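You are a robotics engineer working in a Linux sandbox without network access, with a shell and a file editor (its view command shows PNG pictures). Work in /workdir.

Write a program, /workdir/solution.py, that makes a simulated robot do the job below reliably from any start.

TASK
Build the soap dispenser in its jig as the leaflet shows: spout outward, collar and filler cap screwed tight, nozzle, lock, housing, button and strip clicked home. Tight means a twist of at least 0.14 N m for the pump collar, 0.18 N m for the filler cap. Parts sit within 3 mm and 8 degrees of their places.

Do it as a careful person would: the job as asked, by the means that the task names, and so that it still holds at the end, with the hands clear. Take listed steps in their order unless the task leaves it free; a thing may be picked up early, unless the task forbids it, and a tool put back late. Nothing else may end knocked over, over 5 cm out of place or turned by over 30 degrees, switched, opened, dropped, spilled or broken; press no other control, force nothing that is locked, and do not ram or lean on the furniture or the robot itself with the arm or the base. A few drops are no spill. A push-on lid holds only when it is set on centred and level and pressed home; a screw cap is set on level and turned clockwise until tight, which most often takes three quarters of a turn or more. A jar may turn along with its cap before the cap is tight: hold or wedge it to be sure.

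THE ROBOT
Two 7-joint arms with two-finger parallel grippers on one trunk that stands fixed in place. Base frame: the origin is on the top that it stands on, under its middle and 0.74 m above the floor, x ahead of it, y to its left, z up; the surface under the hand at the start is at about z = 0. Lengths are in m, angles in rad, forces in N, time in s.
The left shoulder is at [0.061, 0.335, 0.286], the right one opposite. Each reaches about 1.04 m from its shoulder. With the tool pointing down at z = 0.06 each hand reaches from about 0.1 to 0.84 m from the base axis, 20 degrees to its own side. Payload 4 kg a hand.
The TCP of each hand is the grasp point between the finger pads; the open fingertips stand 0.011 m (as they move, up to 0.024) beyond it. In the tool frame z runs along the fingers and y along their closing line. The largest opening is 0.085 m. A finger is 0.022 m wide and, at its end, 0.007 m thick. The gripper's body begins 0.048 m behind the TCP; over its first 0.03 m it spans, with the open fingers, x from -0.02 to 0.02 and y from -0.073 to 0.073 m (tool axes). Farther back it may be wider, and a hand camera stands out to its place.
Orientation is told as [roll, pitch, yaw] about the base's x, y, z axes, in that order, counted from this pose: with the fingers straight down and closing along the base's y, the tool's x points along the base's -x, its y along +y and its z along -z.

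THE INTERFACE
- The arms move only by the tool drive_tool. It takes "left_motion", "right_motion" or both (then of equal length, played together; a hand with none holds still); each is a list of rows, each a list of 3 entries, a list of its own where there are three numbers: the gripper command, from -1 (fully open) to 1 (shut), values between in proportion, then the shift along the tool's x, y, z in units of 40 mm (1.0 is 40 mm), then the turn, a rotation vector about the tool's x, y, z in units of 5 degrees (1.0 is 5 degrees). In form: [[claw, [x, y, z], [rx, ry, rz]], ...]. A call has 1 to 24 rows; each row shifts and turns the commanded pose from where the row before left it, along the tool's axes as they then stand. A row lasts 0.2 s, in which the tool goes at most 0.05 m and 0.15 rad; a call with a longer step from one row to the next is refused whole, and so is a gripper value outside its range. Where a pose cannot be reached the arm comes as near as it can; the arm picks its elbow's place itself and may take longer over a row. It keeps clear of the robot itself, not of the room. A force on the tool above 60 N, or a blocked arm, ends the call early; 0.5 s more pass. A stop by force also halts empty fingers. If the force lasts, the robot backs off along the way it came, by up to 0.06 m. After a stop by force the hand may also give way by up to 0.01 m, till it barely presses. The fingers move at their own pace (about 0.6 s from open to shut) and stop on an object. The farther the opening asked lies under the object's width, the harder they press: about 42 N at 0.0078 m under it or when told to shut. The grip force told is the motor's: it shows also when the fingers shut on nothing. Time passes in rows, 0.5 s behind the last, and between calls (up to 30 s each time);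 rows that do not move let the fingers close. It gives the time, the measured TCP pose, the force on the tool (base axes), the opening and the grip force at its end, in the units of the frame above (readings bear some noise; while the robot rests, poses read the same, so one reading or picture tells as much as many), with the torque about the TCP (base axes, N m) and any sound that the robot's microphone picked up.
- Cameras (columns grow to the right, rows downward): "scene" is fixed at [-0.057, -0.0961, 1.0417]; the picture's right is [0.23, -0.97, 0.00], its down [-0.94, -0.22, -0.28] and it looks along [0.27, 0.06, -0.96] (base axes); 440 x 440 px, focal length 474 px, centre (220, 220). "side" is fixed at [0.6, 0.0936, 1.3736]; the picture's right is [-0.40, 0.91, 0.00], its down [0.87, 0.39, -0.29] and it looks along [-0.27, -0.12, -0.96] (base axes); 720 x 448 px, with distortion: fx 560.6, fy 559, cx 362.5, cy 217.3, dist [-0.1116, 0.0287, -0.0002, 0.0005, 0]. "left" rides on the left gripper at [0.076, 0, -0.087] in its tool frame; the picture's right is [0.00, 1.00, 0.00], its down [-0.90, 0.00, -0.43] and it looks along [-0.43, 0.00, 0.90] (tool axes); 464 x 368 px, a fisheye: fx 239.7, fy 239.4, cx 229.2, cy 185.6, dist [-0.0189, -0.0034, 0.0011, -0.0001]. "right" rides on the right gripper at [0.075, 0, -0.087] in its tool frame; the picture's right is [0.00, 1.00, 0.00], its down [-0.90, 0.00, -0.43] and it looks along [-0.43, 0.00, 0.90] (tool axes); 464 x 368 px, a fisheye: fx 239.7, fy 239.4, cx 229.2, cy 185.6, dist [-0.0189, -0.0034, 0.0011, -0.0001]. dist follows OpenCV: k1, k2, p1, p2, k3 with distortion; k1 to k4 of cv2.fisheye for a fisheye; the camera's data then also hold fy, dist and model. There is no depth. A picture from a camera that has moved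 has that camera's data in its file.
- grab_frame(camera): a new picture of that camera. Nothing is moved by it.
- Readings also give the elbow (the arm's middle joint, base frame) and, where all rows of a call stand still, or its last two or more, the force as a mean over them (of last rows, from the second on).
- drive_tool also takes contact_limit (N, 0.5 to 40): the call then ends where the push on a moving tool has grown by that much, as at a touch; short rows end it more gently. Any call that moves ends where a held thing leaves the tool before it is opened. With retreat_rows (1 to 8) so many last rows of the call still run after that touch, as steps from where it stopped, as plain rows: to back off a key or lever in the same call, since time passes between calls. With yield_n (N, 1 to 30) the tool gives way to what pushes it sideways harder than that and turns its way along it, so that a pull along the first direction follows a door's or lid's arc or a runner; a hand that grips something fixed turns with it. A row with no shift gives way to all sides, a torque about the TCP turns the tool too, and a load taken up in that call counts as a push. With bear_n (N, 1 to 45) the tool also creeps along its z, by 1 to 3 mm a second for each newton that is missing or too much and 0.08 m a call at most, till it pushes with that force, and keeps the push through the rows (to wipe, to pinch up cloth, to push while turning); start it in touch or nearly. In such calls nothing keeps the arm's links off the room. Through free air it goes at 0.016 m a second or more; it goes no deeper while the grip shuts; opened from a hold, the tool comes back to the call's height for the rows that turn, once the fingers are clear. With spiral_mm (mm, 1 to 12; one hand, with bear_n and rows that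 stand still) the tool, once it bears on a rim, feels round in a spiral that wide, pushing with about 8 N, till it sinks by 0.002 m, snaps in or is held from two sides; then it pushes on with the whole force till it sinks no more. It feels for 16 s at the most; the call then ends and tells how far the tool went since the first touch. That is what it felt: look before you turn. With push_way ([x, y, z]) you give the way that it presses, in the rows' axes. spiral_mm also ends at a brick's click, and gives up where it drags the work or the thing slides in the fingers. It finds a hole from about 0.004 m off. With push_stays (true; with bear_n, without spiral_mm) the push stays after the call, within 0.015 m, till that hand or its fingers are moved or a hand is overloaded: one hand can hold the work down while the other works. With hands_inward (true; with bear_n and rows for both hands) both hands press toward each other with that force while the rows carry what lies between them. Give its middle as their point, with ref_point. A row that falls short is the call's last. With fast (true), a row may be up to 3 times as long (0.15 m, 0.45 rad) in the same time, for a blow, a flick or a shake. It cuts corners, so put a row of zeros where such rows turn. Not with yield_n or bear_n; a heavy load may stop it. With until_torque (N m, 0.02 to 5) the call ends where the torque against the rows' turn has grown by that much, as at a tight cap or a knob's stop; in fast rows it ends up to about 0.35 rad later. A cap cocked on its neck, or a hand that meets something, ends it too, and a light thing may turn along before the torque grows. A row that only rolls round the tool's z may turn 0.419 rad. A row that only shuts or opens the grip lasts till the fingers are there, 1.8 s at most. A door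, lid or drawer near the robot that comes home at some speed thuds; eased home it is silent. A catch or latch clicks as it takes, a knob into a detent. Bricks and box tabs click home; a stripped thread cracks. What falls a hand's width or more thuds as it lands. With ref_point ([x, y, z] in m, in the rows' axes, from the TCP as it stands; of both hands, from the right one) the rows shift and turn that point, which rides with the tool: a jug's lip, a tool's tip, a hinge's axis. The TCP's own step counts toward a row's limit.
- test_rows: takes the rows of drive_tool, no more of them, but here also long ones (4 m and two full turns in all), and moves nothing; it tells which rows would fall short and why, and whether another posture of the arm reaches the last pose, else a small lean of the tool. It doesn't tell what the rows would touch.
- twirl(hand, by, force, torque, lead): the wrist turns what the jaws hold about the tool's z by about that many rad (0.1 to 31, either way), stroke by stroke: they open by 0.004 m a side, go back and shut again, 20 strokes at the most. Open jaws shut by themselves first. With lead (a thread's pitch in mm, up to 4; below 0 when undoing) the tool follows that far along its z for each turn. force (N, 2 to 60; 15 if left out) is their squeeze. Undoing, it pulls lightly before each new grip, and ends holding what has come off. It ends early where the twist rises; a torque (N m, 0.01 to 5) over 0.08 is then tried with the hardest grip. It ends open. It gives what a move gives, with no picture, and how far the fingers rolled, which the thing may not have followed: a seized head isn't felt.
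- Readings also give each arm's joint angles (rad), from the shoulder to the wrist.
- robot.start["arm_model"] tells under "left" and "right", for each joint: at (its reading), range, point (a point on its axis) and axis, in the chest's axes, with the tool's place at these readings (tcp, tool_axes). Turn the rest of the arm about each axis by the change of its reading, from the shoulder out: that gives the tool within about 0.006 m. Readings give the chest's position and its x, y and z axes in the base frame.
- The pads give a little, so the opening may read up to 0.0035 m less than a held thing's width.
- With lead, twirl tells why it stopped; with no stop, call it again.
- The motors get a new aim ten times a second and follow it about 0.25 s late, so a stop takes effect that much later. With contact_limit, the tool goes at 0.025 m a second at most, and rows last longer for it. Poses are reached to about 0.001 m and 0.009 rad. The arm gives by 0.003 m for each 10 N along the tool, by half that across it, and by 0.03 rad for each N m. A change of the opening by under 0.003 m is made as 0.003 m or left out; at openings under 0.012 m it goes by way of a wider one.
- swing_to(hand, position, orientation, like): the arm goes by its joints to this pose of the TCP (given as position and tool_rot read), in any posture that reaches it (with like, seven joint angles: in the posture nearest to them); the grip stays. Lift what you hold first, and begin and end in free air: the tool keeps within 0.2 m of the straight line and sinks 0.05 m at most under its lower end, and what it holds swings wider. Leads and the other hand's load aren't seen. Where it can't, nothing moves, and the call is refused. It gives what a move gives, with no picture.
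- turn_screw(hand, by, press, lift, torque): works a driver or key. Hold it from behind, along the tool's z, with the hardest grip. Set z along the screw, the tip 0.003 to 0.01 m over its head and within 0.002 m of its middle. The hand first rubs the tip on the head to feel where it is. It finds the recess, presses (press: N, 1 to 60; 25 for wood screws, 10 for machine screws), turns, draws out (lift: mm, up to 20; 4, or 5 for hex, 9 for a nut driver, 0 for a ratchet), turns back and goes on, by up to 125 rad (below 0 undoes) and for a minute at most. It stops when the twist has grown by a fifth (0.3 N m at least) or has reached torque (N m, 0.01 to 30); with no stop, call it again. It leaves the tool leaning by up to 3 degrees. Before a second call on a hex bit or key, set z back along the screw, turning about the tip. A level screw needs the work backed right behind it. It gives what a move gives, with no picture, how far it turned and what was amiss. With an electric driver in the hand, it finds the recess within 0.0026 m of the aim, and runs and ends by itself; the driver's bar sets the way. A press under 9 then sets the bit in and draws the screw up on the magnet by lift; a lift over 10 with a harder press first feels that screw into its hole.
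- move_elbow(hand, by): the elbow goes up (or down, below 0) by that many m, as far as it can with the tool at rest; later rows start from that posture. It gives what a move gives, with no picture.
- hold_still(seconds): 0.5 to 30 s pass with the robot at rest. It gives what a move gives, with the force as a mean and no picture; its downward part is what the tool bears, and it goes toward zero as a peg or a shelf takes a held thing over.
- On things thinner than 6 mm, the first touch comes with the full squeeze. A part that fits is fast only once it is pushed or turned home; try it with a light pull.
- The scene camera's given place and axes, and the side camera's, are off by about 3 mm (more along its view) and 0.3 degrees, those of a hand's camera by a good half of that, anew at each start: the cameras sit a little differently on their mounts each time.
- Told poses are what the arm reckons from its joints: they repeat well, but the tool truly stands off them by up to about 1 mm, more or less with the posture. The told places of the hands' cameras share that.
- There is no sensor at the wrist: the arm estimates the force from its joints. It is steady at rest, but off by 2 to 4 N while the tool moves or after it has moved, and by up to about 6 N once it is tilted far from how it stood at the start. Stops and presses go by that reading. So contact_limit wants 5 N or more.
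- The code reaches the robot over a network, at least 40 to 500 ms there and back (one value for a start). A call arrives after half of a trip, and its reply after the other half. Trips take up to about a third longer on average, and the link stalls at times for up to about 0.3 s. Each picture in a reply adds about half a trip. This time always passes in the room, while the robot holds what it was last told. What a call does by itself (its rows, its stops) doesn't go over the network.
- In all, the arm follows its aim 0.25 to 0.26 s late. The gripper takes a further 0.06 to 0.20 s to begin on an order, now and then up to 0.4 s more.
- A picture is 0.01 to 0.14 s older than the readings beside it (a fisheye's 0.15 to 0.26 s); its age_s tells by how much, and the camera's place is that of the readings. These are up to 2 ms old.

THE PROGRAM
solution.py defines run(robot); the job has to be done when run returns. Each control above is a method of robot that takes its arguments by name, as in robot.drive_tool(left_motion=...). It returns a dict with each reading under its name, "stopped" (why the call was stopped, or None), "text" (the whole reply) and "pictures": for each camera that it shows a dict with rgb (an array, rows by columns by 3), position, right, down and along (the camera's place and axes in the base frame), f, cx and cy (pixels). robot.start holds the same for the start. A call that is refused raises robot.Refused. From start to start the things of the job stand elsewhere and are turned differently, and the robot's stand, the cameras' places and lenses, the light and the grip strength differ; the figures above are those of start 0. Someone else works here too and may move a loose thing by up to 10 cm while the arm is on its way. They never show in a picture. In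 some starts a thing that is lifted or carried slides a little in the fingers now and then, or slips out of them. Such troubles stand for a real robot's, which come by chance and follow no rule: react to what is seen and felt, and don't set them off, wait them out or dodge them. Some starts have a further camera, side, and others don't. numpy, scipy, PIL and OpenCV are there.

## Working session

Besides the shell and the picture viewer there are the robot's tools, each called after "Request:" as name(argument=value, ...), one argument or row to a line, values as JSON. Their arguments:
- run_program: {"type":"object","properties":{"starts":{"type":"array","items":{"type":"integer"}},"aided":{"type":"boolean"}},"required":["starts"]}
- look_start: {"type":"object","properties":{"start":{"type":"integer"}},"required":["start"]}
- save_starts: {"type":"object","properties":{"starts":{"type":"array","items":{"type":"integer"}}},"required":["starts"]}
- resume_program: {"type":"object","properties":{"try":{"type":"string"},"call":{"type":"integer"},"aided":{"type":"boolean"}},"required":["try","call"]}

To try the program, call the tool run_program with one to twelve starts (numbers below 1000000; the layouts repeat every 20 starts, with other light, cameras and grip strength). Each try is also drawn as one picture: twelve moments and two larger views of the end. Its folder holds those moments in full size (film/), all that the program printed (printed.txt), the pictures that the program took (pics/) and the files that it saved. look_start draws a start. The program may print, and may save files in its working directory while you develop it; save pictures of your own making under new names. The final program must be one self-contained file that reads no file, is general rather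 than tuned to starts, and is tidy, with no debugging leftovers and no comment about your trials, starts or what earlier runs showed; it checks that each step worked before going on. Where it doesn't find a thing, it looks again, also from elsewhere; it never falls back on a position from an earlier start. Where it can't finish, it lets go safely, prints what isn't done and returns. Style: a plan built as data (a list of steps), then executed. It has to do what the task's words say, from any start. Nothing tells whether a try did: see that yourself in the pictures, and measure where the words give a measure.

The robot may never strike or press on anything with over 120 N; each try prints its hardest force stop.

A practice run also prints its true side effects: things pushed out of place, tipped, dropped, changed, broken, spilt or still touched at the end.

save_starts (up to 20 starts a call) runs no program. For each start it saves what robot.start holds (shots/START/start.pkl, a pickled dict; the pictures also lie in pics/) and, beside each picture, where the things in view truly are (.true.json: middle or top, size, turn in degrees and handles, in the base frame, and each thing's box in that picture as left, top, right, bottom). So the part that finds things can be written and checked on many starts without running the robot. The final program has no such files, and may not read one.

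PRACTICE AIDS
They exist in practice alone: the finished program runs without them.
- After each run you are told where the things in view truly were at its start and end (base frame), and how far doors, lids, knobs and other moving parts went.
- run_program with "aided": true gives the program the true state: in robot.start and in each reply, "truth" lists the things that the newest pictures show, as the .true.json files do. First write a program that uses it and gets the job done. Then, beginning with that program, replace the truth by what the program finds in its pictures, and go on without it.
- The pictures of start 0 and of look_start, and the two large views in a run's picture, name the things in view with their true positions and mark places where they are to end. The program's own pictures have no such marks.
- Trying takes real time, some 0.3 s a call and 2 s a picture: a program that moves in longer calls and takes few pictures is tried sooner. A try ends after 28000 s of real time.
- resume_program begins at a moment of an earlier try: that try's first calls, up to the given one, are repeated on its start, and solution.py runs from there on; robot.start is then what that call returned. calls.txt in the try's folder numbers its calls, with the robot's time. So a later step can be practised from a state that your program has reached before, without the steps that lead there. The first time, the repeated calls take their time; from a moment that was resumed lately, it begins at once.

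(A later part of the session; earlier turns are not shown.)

Request:
run_program(
  starts=[120,125,126,128,129,134,136,139,122,123,124,127],
  aided=true,
)

```text
start 120: the program ran to its end; ended at 2369 s after 1198 calls; force stops 0; side effects: none; picture: runs/027_start120/film.png
truly, at the start (base frame, m): pump body middle [0.218, -0.02, 0.02], turned -31.0 degrees; check valve middle [0.219, 0.149, 0.011], turned -120.0 degrees; pump spring middle [0.464, 0.053, 0.011], turned -167.0 degrees; blue piston middle [0.46, 0.148, 0.02], turned 69.0 degrees; tank seal middle [0.286, -0.347, 0.005], turned -14.0 degrees; soap tank middle [0.394, -0.316, 0.028], turned 88.0 degrees; filler sieve middle [0.135, -0.109, 0.011], turned 161.0 degrees; pump collar middle [0.242, 0.051, 0.007], turned -132.0 degrees; soap nozzle middle [0.371, 0.204, 0.006], turned 105.0 degrees; lock barrel middle [0.311, 0.231, 0.009], turned 124.0 degrees; pump housing middle [0.303, 0.305, 0.024], turned -139.0 degrees; push button middle [0.521, 0.17, 0.008], turned -31.0 degrees; filler cap middle [0.292, -0.29, 0.009], turned 78.0 degrees; front strip middle [0.194, -0.316, 0.006], turned -49.0 degrees; leaflet middle [0.641, -0.152, 0.133], turned -90.0 degrees; back plate middle [0.366, -0.07, 0.024], turned -90.0 degrees
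truly, at the end (base frame, m): pump body middle [0.365, 0.0, 0.034], turned 0.0 degrees; check valve middle [0.366, -0.001, 0.029], turned -124.0 degrees; pump spring middle [0.366, -0.001, 0.033], turned -143.0 degrees; blue piston middle [0.366, -0.001, 0.063], turned 72.0 degrees; tank seal middle [0.366, -0.06, 0.019], turned 57.0 degrees; soap tank middle [0.366, -0.103, 0.052], turned -89.0 degrees; filler sieve middle [0.367, -0.144, 0.077], turned 163.0 degrees; pump collar middle [0.365, 0.0, 0.05], turned -131.0 degrees; soap nozzle middle [0.365, 0.048, 0.027], turned -88.0 degrees; lock barrel middle [0.367, -0.184, 0.03], turned -165.0 degrees; pump housing middle [0.366, 0.0, 0.038], turned 91.0 degrees; push button middle [0.366, -0.001, 0.08], turned -30.0 degrees; filler cap middle [0.367, -0.144, 0.081], turned -113.0 degrees; front strip middle [0.366, -0.08, 0.07], turned -89.0 degrees; pressure gauge middle [0.396, -0.51, 0.026], turned -90.0 degrees
tank seal: INJECTED
lock barrel: INJECTED
soap nozzle: it slipped in the fingers
pump body: it slipped in the fingers
pump spring: INJECTED
pump housing: INJECTED
soap tank: it seems to have shifted in the fingers
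front strip: it slipped in the fingers
The dispenser is built.

start 125: the program ran to its end; ended at 3844 s after 1689 calls; force stops 0; side effects: none; picture: runs/027_start125/film.png
truly, at the start (base frame, m): pump body middle [0.369, 0.371, 0.02], turned -65.0 degrees; check valve middle [0.171, 0.061, 0.011], turned -47.0 degrees; pump spring middle [0.155, -0.009, 0.011], turned -87.0 degrees; blue piston middle [0.365, 0.311, 0.02], turned 50.0 degrees; tank seal middle [0.106, 0.133, 0.005], turned 83.0 degrees; soap tank middle [0.212, -0.274, 0.028], turned -54.0 degrees; filler sieve middle [0.07, -0.196, 0.011], turned 148.0 degrees; pump collar middle [0.055, 0.131, 0.007], turned 59.0 degrees; soap nozzle middle [0.163, 0.157, 0.006], turned -128.0 degrees; lock barrel middle [0.142, -0.052, 0.009], turned -159.0 degrees; pump housing middle [0.16, 0.273, 0.024], turned 19.0 degrees; push button middle [0.225, 0.393, 0.008], turned 99.0 degrees; filler cap middle [0.061, -0.072, 0.009], turned -179.0 degrees; front strip middle [0.095, -0.139, 0.006], turned -13.0 degrees; leaflet middle [0.48, -0.081, 0.133], turned -103.0 degrees; back plate middle [0.266, 0.03, 0.024], turned -90.0 degrees
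truly, at the end (base frame, m): pump body middle [0.265, 0.101, 0.034], turned -90.0 degrees; check valve middle [0.266, 0.1, 0.029], turned -50.0 degrees; pump spring middle [0.266, 0.1, 0.033], turned -46.0 degrees; blue piston middle [0.265, 0.1, 0.063], turned 80.0 degrees; tank seal middle [0.266, 0.041, 0.019], turned 71.0 degrees; soap tank middle [0.266, -0.002, 0.052], turned -89.0 degrees; filler sieve middle [0.267, -0.042, 0.077], turned 133.0 degrees; pump collar middle [0.265, 0.101, 0.05], turned 69.0 degrees; soap nozzle middle [0.265, 0.149, 0.027], turned -90.0 degrees; lock barrel middle [0.266, -0.082, 0.03], turned -159.0 degrees; pump housing middle [0.265, 0.101, 0.038], turned 0.0 degrees; push button middle [0.265, 0.1, 0.08], turned 59.0 degrees; filler cap middle [0.266, -0.042, 0.081], turned -53.0 degrees; front strip middle [0.265, 0.021, 0.07], turned 90.0 degrees; pressure gauge middle [0.296, -0.41, 0.026], turned -90.0 degrees; leaflet middle [0.54, -0.69, 0.133], turned -90.0 degrees
lock barrel: INJECTED
soap nozzle: INJECTED
blue piston: INJECTED
pump collar: INJECTED
push button: INJECTED
soap tank: INJECTED
soap tank: the fingers did not close on it as expected
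soap tank: the fingers did not close on it as expected
soap tank: the fingers did not close on it as expected
front strip: INJECTED
filler sieve: INJECTED
The dispenser is built.

start 126: the program ran to its end; ended at 651 s after 355 calls; force stops 0; side effects: none; picture: runs/027_start126/film.png
truly, at the start (base frame, m): pump body middle [0.36, 0.014, 0.02], turned -86.0 degrees; check valve middle [0.346, 0.302, 0.011], turned -75.0 degrees; pump spring middle [0.101, 0.219, 0.011], turned -81.0 degrees; blue piston middle [0.29, -0.234, 0.02], turned 45.0 degrees; tank seal middle [0.174, -0.231, 0.005], turned -63.0 degrees; soap tank middle [0.346, -0.347, 0.028], turned 68.0 degrees; filler sieve middle [0.073, -0.114, 0.011], turned -117.0 degrees; pump collar middle [0.166, 0.177, 0.007], turned -56.0 degrees; soap nozzle middle [0.293, 0.261, 0.006], turned -19.0 degrees; lock barrel middle [0.266, 0.183, 0.009], turned -69.0 degrees; pump housing middle [0.137, -0.014, 0.024], turned 159.0 degrees; push button middle [0.081, 0.143, 0.008], turned -66.0 degrees; filler cap middle [0.112, -0.251, 0.009], turned 149.0 degrees; front strip middle [0.364, -0.173, 0.006], turned -31.0 degrees; leaflet middle [0.529, -0.06, 0.133], turned -87.0 degrees; pressure gauge middle [0.296, -0.46, 0.026], turned -90.0 degrees
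truly, at the end (base frame, m): pump body middle [0.36, 0.014, 0.02], turned -86.0 degrees; check valve middle [0.346, 0.302, 0.011], turned -75.0 degrees; pump spring middle [0.101, 0.219, 0.011], turned -81.0 degrees; blue piston middle [0.29, -0.234, 0.02], turned 45.0 degrees; tank seal middle [0.266, -0.01, 0.019], turned 23.0 degrees; soap tank middle [0.346, -0.347, 0.028], turned 68.0 degrees; filler sieve middle [0.073, -0.114, 0.011], turned -117.0 degrees; pump collar middle [0.166, 0.177, 0.007], turned -56.0 degrees; soap nozzle middle [0.415, 0.119, 0.008], turned 153.0 degrees; lock barrel middle [0.266, -0.134, 0.03], turned 118.0 degrees; pump housing middle [0.137, -0.014, 0.024], turned 159.0 degrees; push button middle [0.081, 0.143, 0.008], turned -66.0 degrees; filler cap middle [0.112, -0.251, 0.009], turned 149.0 degrees; front strip middle [0.344, -0.23, 0.006], turned -28.0 degrees; pressure gauge middle [0.296, -0.46, 0.026], turned -90.0 degrees
tank seal: INJECTED
soap nozzle: INJECTED
soap nozzle: the fingers cannot get at it
soap nozzle: the fingers cannot get at it
soap nozzle: the fingers cannot get at it
soap nozzle: the fingers cannot get at it
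soap nozzle: the fingers cannot get at it
soap nozzle: the fingers cannot get at it
soap nozzle: the fingers cannot get at it
Not done: soap nozzle, pump body, check valve, pump spring, blue piston, pump collar, pump housing, push button, soap tank, front strip, filler sieve, filler cap

start 128: the program ran to its end; ended at 1930 s after 899 calls; force stops 0; side effects: none; picture: runs/027_start128/film.png
truly, at the start (base frame, m): pump body middle [0.079, 0.241, 0.02], turned 80.0 degrees; check valve middle [0.406, 0.131, 0.011], turned 158.0 degrees; pump spring middle [0.227, -0.048, 0.011], turned -117.0 degrees; blue piston middle [0.445, 0.078, 0.02], turned 67.0 degrees; tank seal middle [0.438, -0.144, 0.005], turned 96.0 degrees; soap tank middle [0.147, -0.105, 0.028], turned 69.0 degrees; filler sieve middle [0.051, -0.224, 0.011], turned 113.0 degrees; pump collar middle [0.221, 0.231, 0.007], turned 20.0 degrees; soap nozzle middle [0.32, 0.2, 0.006], turned -32.0 degrees; lock barrel middle [0.453, -0.232, 0.009], turned 0.0 degrees; pump housing middle [0.1, 0.036, 0.024], turned 7.0 degrees; push button middle [0.365, 0.277, 0.008], turned -80.0 degrees; filler cap middle [0.315, -0.321, 0.009], turned -110.0 degrees; front strip middle [0.433, -0.047, 0.006], turned -162.0 degrees; leaflet middle [0.587, 0.013, 0.133], turned -90.0 degrees; pressure gauge middle [0.346, -0.46, 0.026], turned -90.0 degrees
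truly, at the end (base frame, m): pump body middle [0.316, 0.049, 0.034], turned 0.0 degrees; check valve middle [0.317, 0.05, 0.029], turned 156.0 degrees; pump spring middle [0.317, 0.05, 0.033], turned -74.0 degrees; blue piston middle [0.471, 0.158, 0.007], turned -9.0 degrees; tank seal middle [0.315, -0.01, 0.019], turned 93.0 degrees; soap tank middle [0.147, -0.105, 0.028], turned 69.0 degrees; filler sieve middle [0.051, -0.224, 0.011], turned 113.0 degrees; pump collar middle [0.221, 0.231, 0.007], turned 20.0 degrees; soap nozzle middle [0.316, 0.098, 0.027], turned -91.0 degrees; lock barrel middle [0.316, -0.133, 0.031], turned 83.0 degrees; pump housing middle [0.1, 0.036, 0.024], turned 7.0 degrees; push button middle [0.313, 0.356, 0.008], turned -87.0 degrees; filler cap middle [0.315, -0.321, 0.009], turned -110.0 degrees; front strip middle [0.433, -0.047, 0.006], turned -162.0 degrees; pressure gauge middle [0.346, -0.46, 0.026], turned -90.0 degrees
lock barrel: INJECTED
lock barrel: it seems to have shifted in the fingers
lock barrel: it seems to have shifted in the fingers
pump body: the fingers cannot get at it
pump body: INJECTED
pump spring: it seems to have shifted in the fingers
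blue piston: INJECTED
blue piston: the fingers cannot get at it
blue piston: the fingers cannot get at it
blue piston: the fingers cannot get at it
blue piston: the fingers cannot get at it
blue piston: the fingers cannot get at it
blue piston: the fingers cannot get at it
blue piston: the fingers cannot get at it
Not done: blue piston, pump collar, pump housing, push button, soap tank, front strip, filler sieve, filler cap

start 129: the program ran to its end; ended at 2512 s after 1155 calls; force stops 0; side effects: none; picture: runs/027_start129/film.png
truly, at the start (base frame, m): pump body middle [0.075, 0.123, 0.02], turned 84.0 degrees; check valve middle [0.166, 0.095, 0.011], turned -4.0 degrees; pump spring middle [0.159, 0.3, 0.011], turned -122.0 degrees; blue piston middle [0.169, -0.189, 0.02], turned -163.0 degrees; tank seal middle [0.413, 0.07, 0.005], turned -62.0 degrees; soap tank middle [0.233, -0.281, 0.028], turned -51.0 degrees; filler sieve middle [0.412, -0.106, 0.011], turned 103.0 degrees; pump collar middle [0.12, 0.044, 0.007], turned 145.0 degrees; soap nozzle middle [0.263, 0.277, 0.006], turned 117.0 degrees; lock barrel middle [0.177, -0.073, 0.009], turned 95.0 degrees; pump housing middle [0.417, 0.261, 0.024], turned 100.0 degrees; push button middle [0.303, 0.37, 0.008], turned -115.0 degrees; filler cap middle [0.414, 0.009, 0.009], turned -157.0 degrees; front strip middle [0.139, -0.14, 0.006], turned -174.0 degrees; leaflet middle [0.576, -0.028, 0.133], turned -93.0 degrees; pressure gauge middle [0.346, -0.41, 0.026], turned -90.0 degrees
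truly, at the end (base frame, m): pump body middle [0.075, 0.123, 0.02], turned 84.0 degrees; check valve middle [0.166, 0.095, 0.011], turned -4.0 degrees; pump spring middle [0.53, 0.284, 0.008], turned 165.0 degrees; blue piston middle [0.169, -0.189, 0.02], turned -163.0 degrees; tank seal middle [0.316, 0.041, 0.019], turned -57.0 degrees; soap tank middle [0.233, -0.281, 0.028], turned -51.0 degrees; filler sieve middle [0.412, -0.106, 0.011], turned 103.0 degrees; pump collar middle [0.12, 0.044, 0.007], turned 145.0 degrees; soap nozzle middle [0.619, 0.152, 0.009], turned 97.0 degrees; lock barrel middle [0.317, -0.082, 0.031], turned 18.0 degrees; pump housing middle [0.417, 0.261, 0.024], turned 100.0 degrees; push button middle [0.303, 0.37, 0.008], turned -115.0 degrees; filler cap middle [0.414, 0.009, 0.009], turned -157.0 degrees; front strip middle [0.139, -0.14, 0.006], turned -174.0 degrees; pressure gauge middle [0.346, -0.41, 0.026], turned -90.0 degrees
lock barrel: INJECTED
soap nozzle: INJECTED
soap nozzle: the fingers cannot get at it
soap nozzle: the fingers cannot get at it
soap nozzle: it slipped in the fingers
soap nozzle: it is nowhere to be seen
soap nozzle: no camera can get close to it
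soap nozzle: it is nowhere to be seen
soap nozzle: the fingers cannot get at it
Not done: soap nozzle, pump body, check valve, pump spring, blue piston, pump collar, pump housing, push button, soap tank, front strip, filler sieve, filler cap

start 134: the program ran to its end; ended at 2357 s after 1138 calls; force stops 0; side effects: none; picture: runs/027_start134/film.png
truly, at the start (base frame, m): pump body middle [0.202, -0.036, 0.02], turned -8.0 degrees; check valve middle [0.264, 0.028, 0.011], turned 33.0 degrees; pump spring middle [0.507, 0.027, 0.011], turned 81.0 degrees; blue piston middle [0.319, 0.167, 0.02], turned -69.0 degrees; tank seal middle [0.275, -0.139, 0.005], turned -95.0 degrees; soap tank middle [0.445, -0.201, 0.028], turned -8.0 degrees; filler sieve middle [0.529, 0.111, 0.011], turned -70.0 degrees; pump collar middle [0.343, 0.078, 0.007], turned 59.0 degrees; soap nozzle middle [0.551, 0.446, 0.006], turned 105.0 degrees; lock barrel middle [0.428, 0.291, 0.009], turned 71.0 degrees; pump housing middle [0.515, 0.335, 0.024], turned -107.0 degrees; push button middle [0.146, 0.319, 0.008], turned 75.0 degrees; filler cap middle [0.527, -0.112, 0.009], turned -33.0 degrees; front strip middle [0.293, -0.031, 0.006], turned -9.0 degrees; back plate middle [0.416, 0.08, 0.024], turned -90.0 degrees; leaflet middle [0.69, 0.08, 0.133], turned -90.0 degrees
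truly, at the end (base frame, m): pump body middle [0.415, 0.15, 0.034], turned 0.0 degrees; check valve middle [0.416, 0.15, 0.029], turned 12.0 degrees; pump spring middle [0.416, 0.15, 0.033], turned 81.0 degrees; blue piston middle [0.416, 0.15, 0.063], turned -73.0 degrees; tank seal middle [0.416, 0.09, 0.019], turned -90.0 degrees; soap tank middle [0.416, 0.048, 0.052], turned -90.0 degrees; filler sieve middle [0.416, 0.006, 0.077], turned -69.0 degrees; pump collar middle [0.415, 0.15, 0.05], turned -175.0 degrees; soap nozzle middle [0.416, 0.199, 0.027], turned -91.0 degrees; lock barrel middle [0.416, -0.033, 0.03], turned 78.0 degrees; pump housing middle [0.416, 0.15, 0.038], turned -90.0 degrees; push button middle [0.416, 0.15, 0.08], turned 76.0 degrees; filler cap middle [0.416, 0.007, 0.081], turned 134.0 degrees; front strip middle [0.416, 0.07, 0.07], turned -90.0 degrees; pressure gauge middle [0.446, -0.36, 0.026], turned -90.0 degrees; hose tail middle [0.346, -0.393, 0.02], turned -90.0 degrees
lock barrel: INJECTED
soap nozzle: INJECTED
pump body: the fingers did not close on it as expected
check valve: INJECTED
pump collar: INJECTED
pump housing: INJECTED
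push button: INJECTED
filler sieve: INJECTED
The dispenser is built.

start 136: the program ran to its end; ended at 2194 s after 1060 calls; force stops 0; side effects: none; picture: runs/027_start136/film.png
truly, at the start (base frame, m): pump body middle [0.484, 0.346, 0.02], turned 143.0 degrees; check valve middle [0.392, 0.178, 0.011], turned 71.0 degrees; pump spring middle [0.299, 0.084, 0.011], turned 178.0 degrees; blue piston middle [0.186, 0.028, 0.02], turned 28.0 degrees; tank seal middle [0.328, -0.194, 0.005], turned -82.0 degrees; soap tank middle [0.38, -0.359, 0.028], turned -165.0 degrees; filler sieve middle [0.293, -0.137, 0.011], turned 108.0 degrees; pump collar middle [0.399, 0.245, 0.007], turned 74.0 degrees; soap nozzle middle [0.508, 0.093, 0.006], turned -58.0 degrees; lock barrel middle [0.553, -0.021, 0.009], turned -112.0 degrees; pump housing middle [0.529, 0.259, 0.024], turned 39.0 degrees; push button middle [0.204, 0.215, 0.008], turned -97.0 degrees; filler cap middle [0.55, -0.282, 0.009], turned 147.0 degrees; front strip middle [0.432, -0.271, 0.006], turned -172.0 degrees; pressure gauge middle [0.446, -0.46, 0.026], turned -90.0 degrees; hose tail middle [0.346, -0.435, 0.02], turned -90.0 degrees
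truly, at the end (base frame, m): pump body middle [0.415, 0.05, 0.034], turned 90.0 degrees; check valve middle [0.415, 0.051, 0.029], turned 76.0 degrees; pump spring middle [0.415, 0.051, 0.033], turned 177.0 degrees; blue piston middle [0.415, 0.051, 0.063], turned 31.0 degrees; tank seal middle [0.415, -0.009, 0.019], turned -86.0 degrees; soap tank middle [0.416, -0.052, 0.052], turned -90.0 degrees; filler sieve middle [0.416, -0.093, 0.077], turned 128.0 degrees; pump collar middle [0.415, 0.05, 0.05], turned 77.0 degrees; soap nozzle middle [0.415, 0.099, 0.027], turned -90.0 degrees; lock barrel middle [0.417, -0.133, 0.03], turned -107.0 degrees; pump housing middle [0.416, 0.05, 0.038], turned -180.0 degrees; push button middle [0.415, 0.051, 0.08], turned -97.0 degrees; filler cap middle [0.416, -0.093, 0.081], turned -48.0 degrees; front strip middle [0.416, -0.03, 0.07], turned -90.0 degrees; pressure gauge middle [0.446, -0.46, 0.026], turned -90.0 degrees; hose tail middle [0.346, -0.435, 0.02], turned -90.0 degrees
soap nozzle: INJECTED
soap nozzle: it seems to have shifted in the fingers
pump collar: INJECTED
pump housing: INJECTED
filler sieve: INJECTED
filler cap: INJECTED
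The dispenser is built.

start 139: the program ran to its end; ended at 2774 s after 1399 calls; force stops 0; side effects: none; picture: runs/027_start139/film.png
truly, at the start (base frame, m): pump body middle [0.512, 0.031, 0.02], turned -46.0 degrees; check valve middle [0.283, 0.285, 0.011], turned 27.0 degrees; pump spring middle [0.545, -0.08, 0.011], turned 170.0 degrees; blue piston middle [0.331, -0.036, 0.02], turned -50.0 degrees; tank seal middle [0.413, 0.186, 0.005], turned 74.0 degrees; soap tank middle [0.524, -0.367, 0.028], turned -24.0 degrees; filler sieve middle [0.219, -0.209, 0.011], turned -157.0 degrees; pump collar middle [0.237, -0.003, 0.007], turned 51.0 degrees; soap nozzle middle [0.271, 0.168, 0.006], turned -51.0 degrees; lock barrel middle [0.523, -0.135, 0.009], turned -135.0 degrees; pump housing middle [0.435, 0.342, 0.024], turned 95.0 degrees; push button middle [0.511, 0.32, 0.008], turned -22.0 degrees; filler cap middle [0.273, -0.278, 0.009], turned -30.0 degrees; front strip middle [0.487, -0.24, 0.006], turned -18.0 degrees; back plate middle [0.416, -0.02, 0.024], turned -90.0 degrees; hose tail middle [0.346, -0.435, 0.02], turned -90.0 degrees
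truly, at the end (base frame, m): pump body middle [0.415, 0.05, 0.034], turned 0.0 degrees; check valve middle [0.416, 0.051, 0.029], turned 13.0 degrees; pump spring middle [0.415, 0.05, 0.033], turned 164.0 degrees; blue piston middle [0.415, 0.05, 0.063], turned -48.0 degrees; tank seal middle [0.416, -0.009, 0.019], turned 81.0 degrees; soap tank middle [0.416, -0.052, 0.052], turned -90.0 degrees; filler sieve middle [0.416, -0.093, 0.077], turned -156.0 degrees; pump collar middle [0.415, 0.05, 0.05], turned 53.0 degrees; soap nozzle middle [0.415, 0.099, 0.027], turned -90.0 degrees; lock barrel middle [0.416, -0.133, 0.03], turned -124.0 degrees; pump housing middle [0.416, 0.05, 0.038], turned 0.0 degrees; push button middle [0.415, 0.05, 0.08], turned -26.0 degrees; filler cap middle [0.416, -0.093, 0.081], turned 144.0 degrees; front strip middle [0.416, -0.029, 0.07], turned -90.0 degrees; pressure gauge middle [0.446, -0.46, 0.026], turned -90.0 degrees; hose tail middle [0.346, -0.435, 0.02], turned -90.0 degrees
tank seal: INJECTED
lock barrel: it slipped in the fingers
lock barrel: INJECTED
lock barrel: it slipped in the fingers
soap nozzle: INJECTED
check valve: the fingers did not close on it as expected
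pump housing: INJECTED
pump housing: it slipped in the fingers
push button: INJECTED
filler cap: INJECTED
The dispenser is built.

start 122: the program ran to its end; ended at 3323 s after 1631 calls; force stops 0; side effects: none; picture: runs/027_start122/film.png
truly, at the start (base frame, m): pump body middle [0.094, 0.029, 0.02], turned -170.0 degrees; check valve middle [0.167, 0.163, 0.011], turned 107.0 degrees; pump spring middle [0.367, 0.208, 0.011], turned -35.0 degrees; blue piston middle [0.237, -0.165, 0.02], turned -79.0 degrees; tank seal middle [0.437, -0.21, 0.005], turned 117.0 degrees; soap tank middle [0.211, 0.02, 0.028], turned 39.0 degrees; filler sieve middle [0.172, -0.207, 0.011], turned 175.0 degrees; pump collar middle [0.19, 0.266, 0.007], turned 28.0 degrees; soap nozzle middle [0.211, 0.173, 0.006], turned 52.0 degrees; lock barrel middle [0.477, 0.011, 0.009], turned -55.0 degrees; pump housing middle [0.547, 0.26, 0.024], turned -55.0 degrees; push button middle [0.408, 0.339, 0.008], turned 80.0 degrees; filler cap middle [0.47, -0.101, 0.009], turned -88.0 degrees; front strip middle [0.403, -0.288, 0.006], turned -135.0 degrees; leaflet middle [0.64, -0.02, 0.133], turned -90.0 degrees; back plate middle [0.366, -0.02, 0.024], turned -90.0 degrees
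truly, at the end (base frame, m): pump body middle [0.365, 0.05, 0.034], turned -180.0 degrees; check valve middle [0.366, 0.05, 0.029], turned 109.0 degrees; pump spring middle [0.366, 0.05, 0.033], turned -37.0 degrees; blue piston middle [0.366, 0.05, 0.063], turned -115.0 degrees; tank seal middle [0.366, -0.009, 0.019], turned 120.0 degrees; soap tank middle [0.366, -0.052, 0.052], turned -89.0 degrees; filler sieve middle [0.367, -0.092, 0.077], turned 160.0 degrees; pump collar middle [0.365, 0.05, 0.05], turned 50.0 degrees; soap nozzle middle [0.365, 0.099, 0.027], turned -86.0 degrees; lock barrel middle [0.367, -0.133, 0.03], turned -91.0 degrees; pump housing middle [0.366, 0.05, 0.038], turned -89.0 degrees; push button middle [0.366, 0.05, 0.08], turned 80.0 degrees; filler cap middle [0.366, -0.093, 0.081], turned 80.0 degrees; front strip middle [0.366, -0.029, 0.07], turned -90.0 degrees; pressure gauge middle [0.396, -0.46, 0.026], turned -90.0 degrees
lock barrel: the fingers cannot get at it
lock barrel: the fingers cannot get at it
lock barrel: it slipped in the fingers
lock barrel: INJECTED
lock barrel: the fingers did not close on it as expected
lock barrel: the fingers cannot get at it
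lock barrel: the fingers cannot get at it
soap nozzle: the fingers did not close on it as expected
pump body: INJECTED
blue piston: it does not go into its seat
blue piston: INJECTED
pump collar: INJECTED
soap tank: INJECTED
filler sieve: INJECTED
The dispenser is built.

start 123: the program ran to its end; ended at 2248 s after 1095 calls; force stops 0; side effects: none; picture: runs/027_start123/film.png
truly, at the start (base frame, m): pump body middle [0.273, 0.165, 0.02], turned -104.0 degrees; check valve middle [0.44, -0.106, 0.011], turned 67.0 degrees; pump spring middle [0.454, 0.125, 0.011], turned -45.0 degrees; blue piston middle [0.51, -0.103, 0.02], turned 27.0 degrees; tank seal middle [0.155, -0.24, 0.005], turned -44.0 degrees; soap tank middle [0.288, -0.34, 0.028], turned 55.0 degrees; filler sieve middle [0.188, -0.184, 0.011], turned 19.0 degrees; pump collar middle [0.278, 0.242, 0.007], turned 80.0 degrees; soap nozzle middle [0.497, 0.178, 0.006], turned -120.0 degrees; lock barrel middle [0.493, -0.193, 0.009], turned 156.0 degrees; pump housing middle [0.351, 0.164, 0.024], turned 70.0 degrees; push button middle [0.144, 0.252, 0.008], turned 91.0 degrees; filler cap middle [0.155, -0.077, 0.009], turned -167.0 degrees; front strip middle [0.398, -0.421, 0.006], turned -149.0 degrees; pressure gauge middle [0.396, -0.51, 0.026], turned -90.0 degrees; leaflet middle [0.643, -0.095, 0.133], turned -91.0 degrees
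truly, at the end (base frame, m): pump body middle [0.365, 0.0, 0.034], turned -90.0 degrees; check valve middle [0.365, -0.001, 0.029], turned 118.0 degrees; pump spring middle [0.365, -0.001, 0.033], turned -106.0 degrees; blue piston middle [0.365, 0.0, 0.063], turned 34.0 degrees; tank seal middle [0.366, -0.059, 0.019], turned -24.0 degrees; soap tank middle [0.366, -0.102, 0.052], turned -90.0 degrees; filler sieve middle [0.365, -0.143, 0.077], turned 17.0 degrees; pump collar middle [0.365, 0.0, 0.05], turned 81.0 degrees; soap nozzle middle [0.365, 0.049, 0.027], turned -90.0 degrees; lock barrel middle [0.366, -0.182, 0.03], turned 87.0 degrees; pump housing middle [0.365, 0.0, 0.038], turned 90.0 degrees; push button middle [0.365, 0.0, 0.08], turned -12.0 degrees; filler cap middle [0.366, -0.143, 0.081], turned 1.0 degrees; front strip middle [0.365, -0.08, 0.07], turned -90.0 degrees; pressure gauge middle [0.396, -0.51, 0.026], turned -90.0 degrees
soap nozzle: INJECTED
check valve: INJECTED
push button: INJECTED
front strip: INJECTED
The dispenser is built.

start 124: the program ran to its end; ended at 2915 s after 1381 calls; force stops 0; side effects: none; picture: runs/027_start124/film.png
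truly, at the start (base frame, m): pump body middle [0.47, 0.311, 0.02], turned -128.0 degrees; check valve middle [0.365, 0.298, 0.011], turned -87.0 degrees; pump spring middle [0.501, 0.006, 0.011], turned -75.0 degrees; blue piston middle [0.229, 0.384, 0.02], turned 109.0 degrees; tank seal middle [0.154, 0.012, 0.005], turned -84.0 degrees; soap tank middle [0.241, 0.033, 0.028], turned 104.0 degrees; filler sieve middle [0.307, -0.139, 0.011], turned 93.0 degrees; pump collar middle [0.334, 0.348, 0.007], turned 93.0 degrees; soap nozzle middle [0.543, 0.277, 0.006], turned 45.0 degrees; lock barrel middle [0.372, -0.131, 0.009], turned -116.0 degrees; pump housing middle [0.547, 0.153, 0.024], turned 24.0 degrees; push button middle [0.173, 0.289, 0.008], turned 87.0 degrees; filler cap middle [0.276, 0.167, 0.009], turned -107.0 degrees; front strip middle [0.539, -0.183, 0.006], turned 11.0 degrees; back plate middle [0.416, 0.08, 0.024], turned -90.0 degrees; leaflet middle [0.699, 0.063, 0.133], turned -89.0 degrees
truly, at the end (base frame, m): pump body middle [0.416, 0.15, 0.034], turned -179.0 degrees; check valve middle [0.416, 0.151, 0.029], turned -90.0 degrees; pump spring middle [0.416, 0.151, 0.033], turned -86.0 degrees; blue piston middle [0.416, 0.15, 0.063], turned 168.0 degrees; tank seal middle [0.416, 0.091, 0.019], turned -127.0 degrees; soap tank middle [0.416, 0.048, 0.052], turned -89.0 degrees; filler sieve middle [0.416, 0.008, 0.077], turned -61.0 degrees; pump collar middle [0.416, 0.15, 0.05], turned 92.0 degrees; soap nozzle middle [0.415, 0.199, 0.027], turned -89.0 degrees; lock barrel middle [0.416, -0.033, 0.031], turned -145.0 degrees; pump housing middle [0.416, 0.15, 0.038], turned 0.0 degrees; push button middle [0.416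, 0.15, 0.08], turned 132.0 degrees; filler cap middle [0.416, 0.007, 0.081], turned 54.0 degrees; front strip middle [0.416, 0.071, 0.07], turned 91.0 degrees; pressure gauge middle [0.446, -0.36, 0.026], turned -90.0 degrees; hose tail middle [0.346, -0.393, 0.02], turned -90.0 degrees
tank seal: the fingers did not close on it as expected
lock barrel: it slipped in the fingers
lock barrel: it slipped in the fingers
soap nozzle: the fingers did not close on it as expected
check valve: INJECTED
blue piston: INJECTED
pump housing: INJECTED
soap tank: INJECTED
filler sieve: INJECTED
filler cap: INJECTED
The dispenser is built.

start 127: the program ran to its end; ended at 1826 s after 997 calls; force stops 0; side effects: none; picture: runs/027_start127/film.png
truly, at the start (base frame, m): pump body middle [0.366, 0.23, 0.02], turned -120.0 degrees; check valve middle [0.339, 0.086, 0.011], turned 73.0 degrees; pump spring middle [0.457, 0.282, 0.011], turned 167.0 degrees; blue piston middle [0.538, 0.184, 0.02], turned -126.0 degrees; tank seal middle [0.528, -0.162, 0.005], turned 149.0 degrees; soap tank middle [0.484, -0.286, 0.028], turned -1.0 degrees; filler sieve middle [0.259, -0.267, 0.011], turned -64.0 degrees; pump collar middle [0.512, 0.271, 0.007], turned 120.0 degrees; soap nozzle middle [0.254, 0.187, 0.006], turned -22.0 degrees; lock barrel middle [0.547, 0.028, 0.009], turned -62.0 degrees; pump housing middle [0.342, 0.305, 0.024], turned 81.0 degrees; push button middle [0.534, 0.34, 0.008], turned 31.0 degrees; filler cap middle [0.242, -0.106, 0.009], turned -89.0 degrees; front strip middle [0.286, -0.195, 0.006], turned 70.0 degrees; back plate middle [0.416, 0.03, 0.024], turned -90.0 degrees; leaflet middle [0.689, -0.005, 0.133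], turned -92.0 degrees
truly, at the end (base frame, m): pump body middle [0.415, 0.1, 0.034], turned -89.0 degrees; check valve middle [0.415, 0.1, 0.029], turned 24.0 degrees; pump spring middle [0.415, 0.101, 0.033], turned 156.0 degrees; blue piston middle [0.415, 0.1, 0.063], turned -125.0 degrees; tank seal middle [0.416, 0.04, 0.019], turned -148.0 degrees; soap tank middle [0.415, -0.002, 0.052], turned -90.0 degrees; filler sieve middle [0.415, -0.043, 0.077], turned -47.0 degrees; pump collar middle [0.415, 0.1, 0.05], turned 121.0 degrees; soap nozzle middle [0.415, 0.149, 0.027], turned -90.0 degrees; lock barrel middle [0.416, -0.083, 0.03], turned -104.0 degrees; pump housing middle [0.415, 0.1, 0.038], turned 90.0 degrees; push button middle [0.415, 0.1, 0.08], turned 32.0 degrees; filler cap middle [0.416, -0.043, 0.081], turned 79.0 degrees; front strip middle [0.415, 0.02, 0.07], turned 90.0 degrees; pressure gauge middle [0.446, -0.41, 0.026], turned -90.0 degrees; hose tail middle [0.346, -0.385, 0.02], turned -90.0 degrees
tank seal: INJECTED
check valve: INJECTED
check valve: it slipped in the fingers
pump housing: INJECTED
soap tank: it slipped in the fingers
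soap tank: it seems to have shifted in the fingers
The dispenser is built.
```

```bash
cd /workdir; for s in 126 128 129 122; do echo "== $s"; grep -E "INJECT|TROUBLE|examine|search|pick|inspect" runs/027_start$s/log.txt | cut -c1-210 | awk -v s=$s '(s==126 && NR>8 && NR<28) || (s==122 && NR<32)'; done; cat /tmp/c1.py
```

```text
== 126
138/25/285 pick tank seal right  [ 0.368 -0.101  0.03 ] -120.3708 0.0 0.0389 0.0229
180/31/351 inspect lock barrel [1.15 0.9  0.74] ERR [-0.5 -0.9  0.1] tilt 86/86 yaw 0
180/31/351 pick lock barrel right moving [0.26  0.197 0.029] 110.2122 10.0 0.0357 0.0197
207/32/409 inspect lock barrel [1.36 0.51 0.32] ERR [ 0.3 -0.3  0. ] tilt 0/0 yaw 0
207/32/409 pick lock barrel left  [0.367 0.084 0.047] 90.0 0.0 0.0357 0.0197
256/38/492 inspect soap nozzle [1.24 0.96 0.6  0.57 0.52 0.49] ERR [ 0.1 -0.5  0.2] tilt 90/90 yaw -0
256/38/492 pick soap nozzle left moving [0.302 0.258 0.026] 160.6237 10.0 0.041 0.025
284/39/538 inspect soap nozzle [1.18 0.93 0.8  0.75 0.6  0.6 ] ERR [0.1 0.2 0.2] tilt 90/90 yaw 3
284/39/538 pick soap nozzle left moving [0.33  0.213 0.027] 92.8193 20.0 0.0424 0.0264
295/39/557 INJECT soap nozzle [0.402 0.23  0.115] (array([149., 139.,   8.]), 90)
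295/39/557 TROUBLE soap nozzle INJECTED
302/40/569 search soap nozzle 1 missing ['soap nozzle']
316/43/599 examine soap nozzle 3 [0.411 0.122 0.015] [1.11 1.09 1.06 1.05] ERR [ 0.6 -0.3 -1.8] tilt 90/90 yaw 1
316/43/599 TROUBLE soap nozzle the fingers cannot get at it
322/44/615 search soap nozzle 1 missing []
322/44/615 TROUBLE soap nozzle the fingers cannot get at it
328/45/620 search soap nozzle 1 missing []
328/45/620 TROUBLE soap nozzle the fingers cannot get at it
334/46/625 search soap nozzle 1 missing []
== 128
== 129
== 122
78/19/182 inspect tank seal [1.34] ERR [ 0.2 -1.1  0. ] tilt 0/0 yaw 0
78/19/182 pick tank seal right  [ 0.437 -0.211  0.03 ] -90.0 0.0 0.0389 0.0229
119/25/232 inspect lock barrel [0.984 0.937 0.763] ERR [  84.  -236.9    0.1] tilt 86/86 yaw -0
119/25/232 TROUBLE lock barrel the fingers cannot get at it
126/26/245 search lock barrel 1 missing []
126/26/245 TROUBLE lock barrel the fingers cannot get at it
132/27/251 search lock barrel 1 missing []
136/28/265 inspect lock barrel [1.28 1.06 0.85] ERR [ 1.4 -1.5  0.1] tilt 86/86 yaw 0
136/28/265 pick lock barrel right moving [0.467 0.025 0.028] -54.6921 20.0 0.0357 0.0197
145/28/301 TROUBLE lock barrel it slipped in the fingers
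152/29/313 search lock barrel 1 missing []
174/34/378 examine lock barrel 5 [ 0.441 -0.006  0.009] [1.14 1.08 1.08 1.07] ERR [ 0.8 -1.4  0.1] tilt 86/86 yaw -0
174/34/378 pick lock barrel right moving [ 0.46  -0.009  0.03 ] -11.4205 35.0 0.0357 0.0197
211/37/466 examine lock barrel 3 [ 0.47  -0.039  0.016] [1.12 0.66 0.43 0.36] ERR [ 0.4 -1.6  0. ] tilt 0/0 yaw 0
211/37/466 pick lock barrel right  [ 0.471 -0.04   0.047] -94.6071 0.0 0.0357 0.0197
224/38/491 INJECT lock barrel [ 0.472 -0.096  0.13 ] (array([165.,  55.,   9.]), 86)
224/38/491 TROUBLE lock barrel INJECTED
231/39/502 search lock barrel 1 missing []
245/42/533 examine lock barrel 3 [0.533 0.038 0.009] [1.07 0.95 0.91 0.79] ERR [ 1.2 -1.9  0.1] tilt 86/86 yaw 0
245/42/533 pick lock barrel right moving [0.526 0.035 0.028] -7.9566 0.0001 0.048 0.032
284/45/624 examine lock barrel 3 [0.49  0.001 0.009] [1.17 0.94 0.63 0.59] ERR [-0.2  0.7  0.1] tilt 86/86 yaw -0
284/45/624 pick lock barrel left moving [0.49  0.022 0.028] -89.4818 20.0 0.0357 0.0197
292/45/648 TROUBLE lock barrel the fingers did not close on it as expected
310/48/693 examine lock barrel 3 [0.49  0.003 0.009] [0.205 0.2   0.178 0.133] ERR [76.  55.   0.1] tilt 86/86 yaw -0
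314/49/704 search lock barrel 1 missing []
328/52/738 examine lock barrel 3 [ 0.478 -0.066  0.009] [0.972 0.938 0.88  0.848] ERR [-1.5 -1.8  4.2] tilt 86/104 yaw -0
333/53/762 search lock barrel 1 missing []
333/53/762 TROUBLE lock barrel the fingers cannot get at it
339/54/768 search lock barrel 1 missing []
339/54/768 TROUBLE lock barrel the fingers cannot get at it
345/55/773 search lock barrel 1 missing ['lock barrel']
exec(open('/workdir/dev/case.py').read())
for a in sys.argv[1:]:
    d,pic=a.split(':'); r=Run(d); c=next(c for c in cases(d) if c['pic']==int(pic)); B=bench_of(c); part=PARTS[c['part']]
    sp=spotters_of(r,c,B); F=locate(sp,B,part,c['place']); P=F[0][1]; B.loose[part]=P
    print(a,part.name,'rel',(P.p-B.board.p)/MM,'abs',P.p,'tilt',P.tilt/DEG,'axes z',P.R[2])
    pl=Planner(Mover(FakeRig,B))
    room=pl.mover.room('left',but=part); print('  gap',room.gap(P(part.shape.points))/MM,[(o.name,round(Room(o.shape.blocks(B.loose[o])).gap(P(part.shape.points))/MM)) for o in pl.neighbours(part)])
    ps=list(pinches(part,P)); print('  pinches',len(ps),'with hold',sum(p[3] is not None for p in ps),'righting',sum(p[3] is not None and p[0]<8 for p in ps))
    from collections import Counter
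    print('  ',Counter((round(p[2].width/MM),round(180-p[1].tilt/DEG),p[0]<8,p[3] is not None) for p in ps))
    tk=list(pl.takes(part,P,SIDES)); print('  takes',len(tk),Counter((round(t[1].load.width/MM),t[1].hand,round(180-t[1].tool.tilt/DEG),round(t[0])) for t in tk))
    t0=time.time(); print('  ',describe(pl.choose(part,seat_of(B,part),SIDES)),time.time()-t0)
```

```bash
cd /workdir; export OMP_NUM_THREADS=1 OPENBLAS_NUM_THREADS=1; for s in 128 129; do echo "== $s"; grep -E "INJECT|TROUBLE|examine|search|pick|inspect" runs/027_start$s/log.txt | cut -c1-190 | awk -v s=$s '(s==128 && NR>16 && NR<48) || (s==129 && NR>10 && NR<60)'; done; python3 /tmp/c1.py 027_start126:43 | cut -c1-400; cat dev/hooks.py | head -50
```

```text
== 128
290/45/594 pick soap nozzle left moving [0.316 0.195 0.025] 57.599 0.0001 0.0424 0.0264
316/46/631 inspect soap nozzle [1.21 1.03 0.82 0.68 0.58 0.44] ERR [-0.2  1.   0.2] tilt 90/90 yaw -1
316/46/631 pick soap nozzle left moving [0.366 0.195 0.027] 58.1051 20.0 0.0424 0.0264
342/47/679 inspect soap nozzle [ 1.4   0.83  0.68  0.64  0.27 -0.  ] ERR [-0.4 -0.1 -0.5] tilt 0/0 yaw 0
342/47/679 pick soap nozzle left  [0.438 0.243 0.036] 158.0522 0.0 0.0308 0.0148
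386/53/767 search push button 1 missing []
386/53/767 TROUBLE pump body the fingers cannot get at it
393/54/784 search pump body 1 missing []
399/55/810 inspect pump body [1.24] ERR [ 1.3 -0.  -0.2] tilt 0/0 yaw -1
399/55/810 pick pump body right moving [0.095 0.238 0.028] -10.5163 55.0 0.0499 0.0339
410/55/836 INJECT pump body [0.3   0.209 0.115] (array([-32., 234.,  17.]), 90)
410/55/836 TROUBLE pump body INJECTED
418/56/855 search pump body 1 missing ['pump body']
432/59/888 examine pump body 3 [0.284 0.214 0.015] [1.32 0.83 0.73 0.7 ] ERR [0.1 0.4 0.1] tilt 90/90 yaw 22
447/62/933 examine pump body 3 [0.284 0.215 0.017] [1.33 0.84 0.78 0.66] ERR [0.1 0.3 0.1] tilt 90/90 yaw 17
447/62/933 pick pump body left moving [0.289 0.214 0.035] 168.834 10.0 0.0499 0.0339
485/65/1021 examine pump body 3 [0.33  0.221 0.017] [1.24 0.8  0.63 0.58] ERR [ 0.8 -0.3  0.1] tilt 90/90 yaw -31
485/65/1021 pick pump body right moving [0.326 0.22  0.034] 0.2472 20.0 0.0499 0.0339
523/68/1104 examine pump body 3 [0.35  0.261 0.02 ] [1.41 1.02 1.   0.98] ERR [-0.3  0.8 -0.2] tilt 0/0 yaw -0
523/68/1104 pick pump body left  [0.351 0.261 0.039] 119.6591 0.0 0.0499 0.0339
569/74/1200 inspect check valve [1.28] ERR [ 0.1  0.3 -1.2] tilt 0/0 yaw 0
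569/74/1200 pick check valve left  [0.406 0.131 0.039] 90.0 0.0 0.0241 0.0081
613/80/1274 inspect pump spring [1.21] ERR [ 1.3 -1.1 -0.5] tilt 0/0 yaw 0
613/80/1274 pick pump spring right  [ 0.228 -0.049  0.039] -135.0 0.0 0.0319 0.0159
626/82/1291 TROUBLE pump spring it seems to have shifted in the fingers
650/83/1332 inspect pump spring [1.44] ERR [-0.7  0.4 -0.5] tilt 0/0 yaw 0
650/83/1332 pick pump spring left  [0.21  0.    0.039] 90.0 0.0 0.0319 0.0159
694/89/1410 inspect blue piston [1.11] ERR [ 0.1 -1.6 -1. ] tilt 0/0 yaw 0
694/89/1410 pick blue piston right  [0.445 0.076 0.05 ] -90.0 0.0 0.0241 0.0081
706/90/1426 INJECT blue piston [0.419 0.032 0.13 ] (array([155., 177.,   7.]), 99)
706/90/1426 TROUBLE blue piston INJECTED
== 129
186/33/408 pick lock barrel left moving [ 0.22  -0.119  0.027] 52.3973 20.0 0.0357 0.0197
224/36/496 examine lock barrel 3 [ 0.311 -0.17   0.016] [1.06 0.59 0.31 0.28] ERR [-1.4 -0.9  0. ] tilt 0/0 yaw -0
224/36/496 pick lock barrel right  [ 0.311 -0.169  0.047] -90.3926 0.0 0.0357 0.0197
270/42/580 inspect soap nozzle [1.47 1.01 1.01 0.89 0.66 0.4 ] ERR [-0.7  0.2  0.2] tilt 90/90 yaw 1
270/42/580 pick soap nozzle left moving [0.273 0.283 0.027] -152.2429 35.0 0.0424 0.0264
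280/42/604 INJECT soap nozzle [0.439 0.269 0.15 ] (array([214., 193.,   6.]), 90)
280/42/604 TROUBLE soap nozzle INJECTED
286/43/613 search soap nozzle 1 missing []
286/43/613 TROUBLE soap nozzle the fingers cannot get at it
292/44/619 search soap nozzle 1 missing []
292/44/619 TROUBLE soap nozzle the fingers cannot get at it
298/45/625 search soap nozzle 1 missing []
313/48/661 examine soap nozzle 3 [0.528 0.222 0.006] [1.24 1.   0.84 0.84] ERR [-0.2 -0.5  0.2] tilt 90/90 yaw -0
313/48/661 pick soap nozzle left moving [0.527 0.225 0.026] -67.3803 10.0 0.0424 0.0264
320/48/677 TROUBLE soap nozzle it slipped in the fingers
326/49/689 search soap nozzle 1 missing ['soap nozzle']
334/51/708 search soap nozzle 2 missing ['soap nozzle']
364/59/774 search soap nozzle 8 missing []
374/62/796 examine soap nozzle 3 [0.16  0.295 0.013] [1.07 1.02 0.99 0.99] ERR [-458.3  143.6    3.6] tilt 90/168 yaw 16
374/62/796 pick soap nozzle left moving [0.163 0.291 0.027] 112.6875 35.0 0.0308 0.0148
412/65/893 examine soap nozzle 3 [0.43  0.149 0.013] [0.834 0.809 0.8   0.772] ERR [-187.6    8.6    3.6] tilt 90/168 yaw 168
416/66/904 search soap nozzle 1 missing ['soap nozzle']
430/69/937 examine soap nozzle 3 [0.43  0.157 0.015] [0.87  0.809 0.786 0.781] ERR [-187.1    8.5    3.6] tilt 90/168 yaw 167
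439/71/966 search soap nozzle 2 missing ['soap nozzle']
453/74/1003 examine soap nozzle 3 [0.43  0.155 0.015] [0.846 0.786 0.779 0.771] ERR [-187.7    8.8    3.6] tilt 90/168 yaw 173
468/77/1049 examine soap nozzle 3 [0.431 0.161 0.013] [0.85  0.788 0.785 0.755] ERR [-187.4    7.8    3.6] tilt 90/168 yaw 165
468/77/1049 pick soap nozzle left moving [0.43  0.148 0.031] 81.9826 35.0 0.0308 0.0148
505/80/1133 examine soap nozzle 3 [0.49  0.29  0.009] [1.03 0.99 0.93 0.93] ERR [-125.5  141.1    3.5] tilt 90/180 yaw 134
505/80/1133 pick soap nozzle left moving [0.497 0.297 0.027] -129.2929 35.0 0.0308 0.0148
542/83/1211 examine soap nozzle 3 [0.53  0.29  0.013] [0.825 0.803 0.767 0.738] ERR [-91.1 127.4   3.6] tilt 90/168 yaw -24
546/84/1222 search soap nozzle 1 missing ['soap nozzle']
560/87/1254 examine soap nozzle 3 [0.53  0.282 0.015] [0.83  0.775 0.761 0.74 ] ERR [-88.8 133.4   3.6] tilt 90/168 yaw 161
570/89/1284 search soap nozzle 2 missing ['soap nozzle']
601/97/1350 search soap nozzle 8 missing ['soap nozzle']
614/100/1381 examine soap nozzle 3 [ 0.565 -0.242  0.015] [0.759 0.618 0.614 0.602] ERR [ -54.6 -387.5    3.6] tilt 90/168 yaw 82
627/103/1406 examine soap nozzle 3 [ 0.593 -0.333  0.015] [-0.073 -0.074 -0.087 -0.121] ERR [  23.8 -476.4    3.5] tilt 90/0 yaw 139
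657/111/1462 search soap nozzle 8 missing ['soap nozzle']
672/114/1502 examine soap nozzle 3 [0.588 0.306 0.015] [0.086 0.082 0.059 0.055] ERR [  5.9 197.1  -0.3] tilt 90/53 yaw 129
686/117/1530 examine soap nozzle 3 [ 0.569 -0.326  0.015] [ 0.085  0.045  0.021 -0.031] ERR [ -54.6 -476.7   -0.3] tilt 90/53 yaw 82
716/125/1587 search soap nozzle 8 missing ['soap nozzle']
727/128/1619 examine soap nozzle 3 [ 0.537 -0.237  0.015] [0.517 0.491 0.489 0.486] ERR [ -91.2 -384.7   -0.3] tilt 90/53 yaw 64
742/131/1661 examine soap nozzle 3 [ 0.552 -0.305  0.015] [0.316 0.267 0.252 0.22 ] ERR [ -69.7 -475.7   -0.3] tilt 90/53 yaw -102
742/131/1661 TROUBLE soap nozzle it is nowhere to be seen
755/133/1691 search soap nozzle 2 missing ['soap nozzle']
786/141/1756 search soap nozzle 8 missing ['soap nozzle']
800/144/1789 examine soap nozzle 3 [ 0.564 -0.242  0.015] [0.504 0.498 0.474 0.435] ERR [ -46.6 -386.1   -0.3] tilt 90/53 yaw 63
813/147/1816 examine soap nozzle 3 [ 0.593 -0.332  0.015] [-0.102 -0.107 -0.111 -0.114] ERR [  17.9 -474.2    3.5] tilt 90/0 yaw 129
843/155/1870 search soap nozzle 8 missing ['soap nozzle']
857/158/1896 examine soap nozzle 3 [ 0.569 -0.325  0.015] [0.17  0.117 0.109 0.106] ERR [ -38.5 -476.8   -0.3] tilt 90/53 yaw -96
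027_start126:43 soap nozzle rel [149.5  152.49   7.35] abs [0.42 0.13 0.01] tilt 90.0000000141211 axes z [-0.98 -0.2  -0.  ]
  gap -1.6927182613512475 []
  pinches 73 with hold 73 righting 5
   Counter({(26, 10, np.False_, True): 12, (25, 10, np.False_, True): 12, (25, 20, np.False_, True): 8, (26, 0, np.False_, True): 6, (25, 0, np.False_, True): 6, (26, 20, np.False_, True): 4, (26, 35, np.False_, True): 4, (26, 45, np.False_, True): 4, (25, 35, np.False_, True): 4, (25, 45, np.False_, True): 4, (26, 45, np.True_, True): 2, (26, 55, np.False_, True): 2, (25, 55, np.False_, True): 2,
  takes 0 Counter()
   None 0.32334017753601074


import pickle, time
np.set_printoptions(suppress=True,linewidth=220)
LOG=open('log.txt','a'); TRUTH={}; NOW={'t':0,'n':0,'pics':0}; SHOTS=[]; HELD=[]
def log(*a):
    print('%d/%d/%.0f'%(NOW['n'],NOW['pics'],NOW['t']),*[np.round(x,3 if abs(x).max()<1 else 2) if isinstance(x,np.ndarray) else (round(float(x),4) if isinstance(x,float) else x) for x in a],file=LOG,flush=True)
def error(part,pose):
    t=TRUTH.get(part.name)
    if t is None: return ''
    return 'ERR %s tilt %s/%.0f yaw %.0f'%(np.round((pose(part.shape.middle)-t['centre'])/MM,1),t['tilt'],np.arccos(np.clip(pose.R[2,2],-1,1))/DEG,wrap(pose.yaw-(t['yaw']+90)*DEG,2*np.pi/(part.ways or 360))/DEG)
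_call=Rig.call
def call(self,control,**k):
    r=_call(self,control,**k); NOW['n']+=1; NOW['t']=r.get('t',NOW['t'])
    if control=='grab_frame':
        NOW['pics']+=1; TRUTH.clear()
        for t in r.get('truth',[]): TRUTH[t['name']]=t
        a=self.arms[k['camera']]; SHOTS.append((NOW['n'],k['camera'],a.pose.p,a.pose.R,a.width,a.mount.p,a.mount.R,a.load and (a.load.part.name,a.load.pose.p,a.load.pose.R),r.get('truth')))
        pickle.dump(SHOTS,open('shots.pkl','wb'))
    elif control!='test_rows':
        for a in self.arms.values():
            if a.load: HELD.append((NOW['n'],NOW['t'],control,a.hand,a.load.part.name,a.pose.p,a.pose.R,a.width,a.force,a.load.pose.p,a.load.pose.R,a.joints,a.reading('gripper_force'),next((t for t in r.get('truth',[]) if t['name']==a.load.part.name),None)))
        if 'left the tool' in r['text'] or NOW['n']%20==0: pickle.dump(HELD,open('held.pkl','wb'))
        e=' | '.join(l for l in r['text'].split('\n') if l and not l.startswith(('t:','left_','right_','chest','left joints','right joints','hardest press','stops so far')))
        if e: log('   >',control,e[:200])
    return r
Rig.call=call
BENCHES=[]
_li,_lf=Locator.__init__,Locator.fits
def li(self,spotters,bench,part): self.bench=bench; _li(self,spotters,bench,part)
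def lf(self,place):
    bench,part,spotters=self.bench,self.part,self.spotters
    BENCHES.append(dict(pic=NOW['pics'],n=len(spotters),part=part.name,place=place,board=(bench.board.p,bench.board.R),plate=(bench.plate.p,bench.plate.R),leaflet=bench.leaflet and (bench.leaflet.p,bench.leaflet.R),
        loose={q.name:(P.p,P.R) for q,P in bench.loose.items()},seated=[q.name for q in bench.seated],views=[s.view.number for s in spotters],record=RECORD[-1]))
    pickle.dump(BENCHES,open('benches.pkl','wb'))
    return _lf(self,place)
Locator.__init__,Locator.fits=li,lf
_look=Arm.look
def look(self):
    v=_look(self); v.number=NOW['pics']; return v
Arm.look=look
RECORD=[[]]
_js=Scout.jig_spotters
def jig_spotters(self):
    RECORD.append([v.number for v in self.record]); return _js(self)
Scout.jig_spotters=jig_spotters
```

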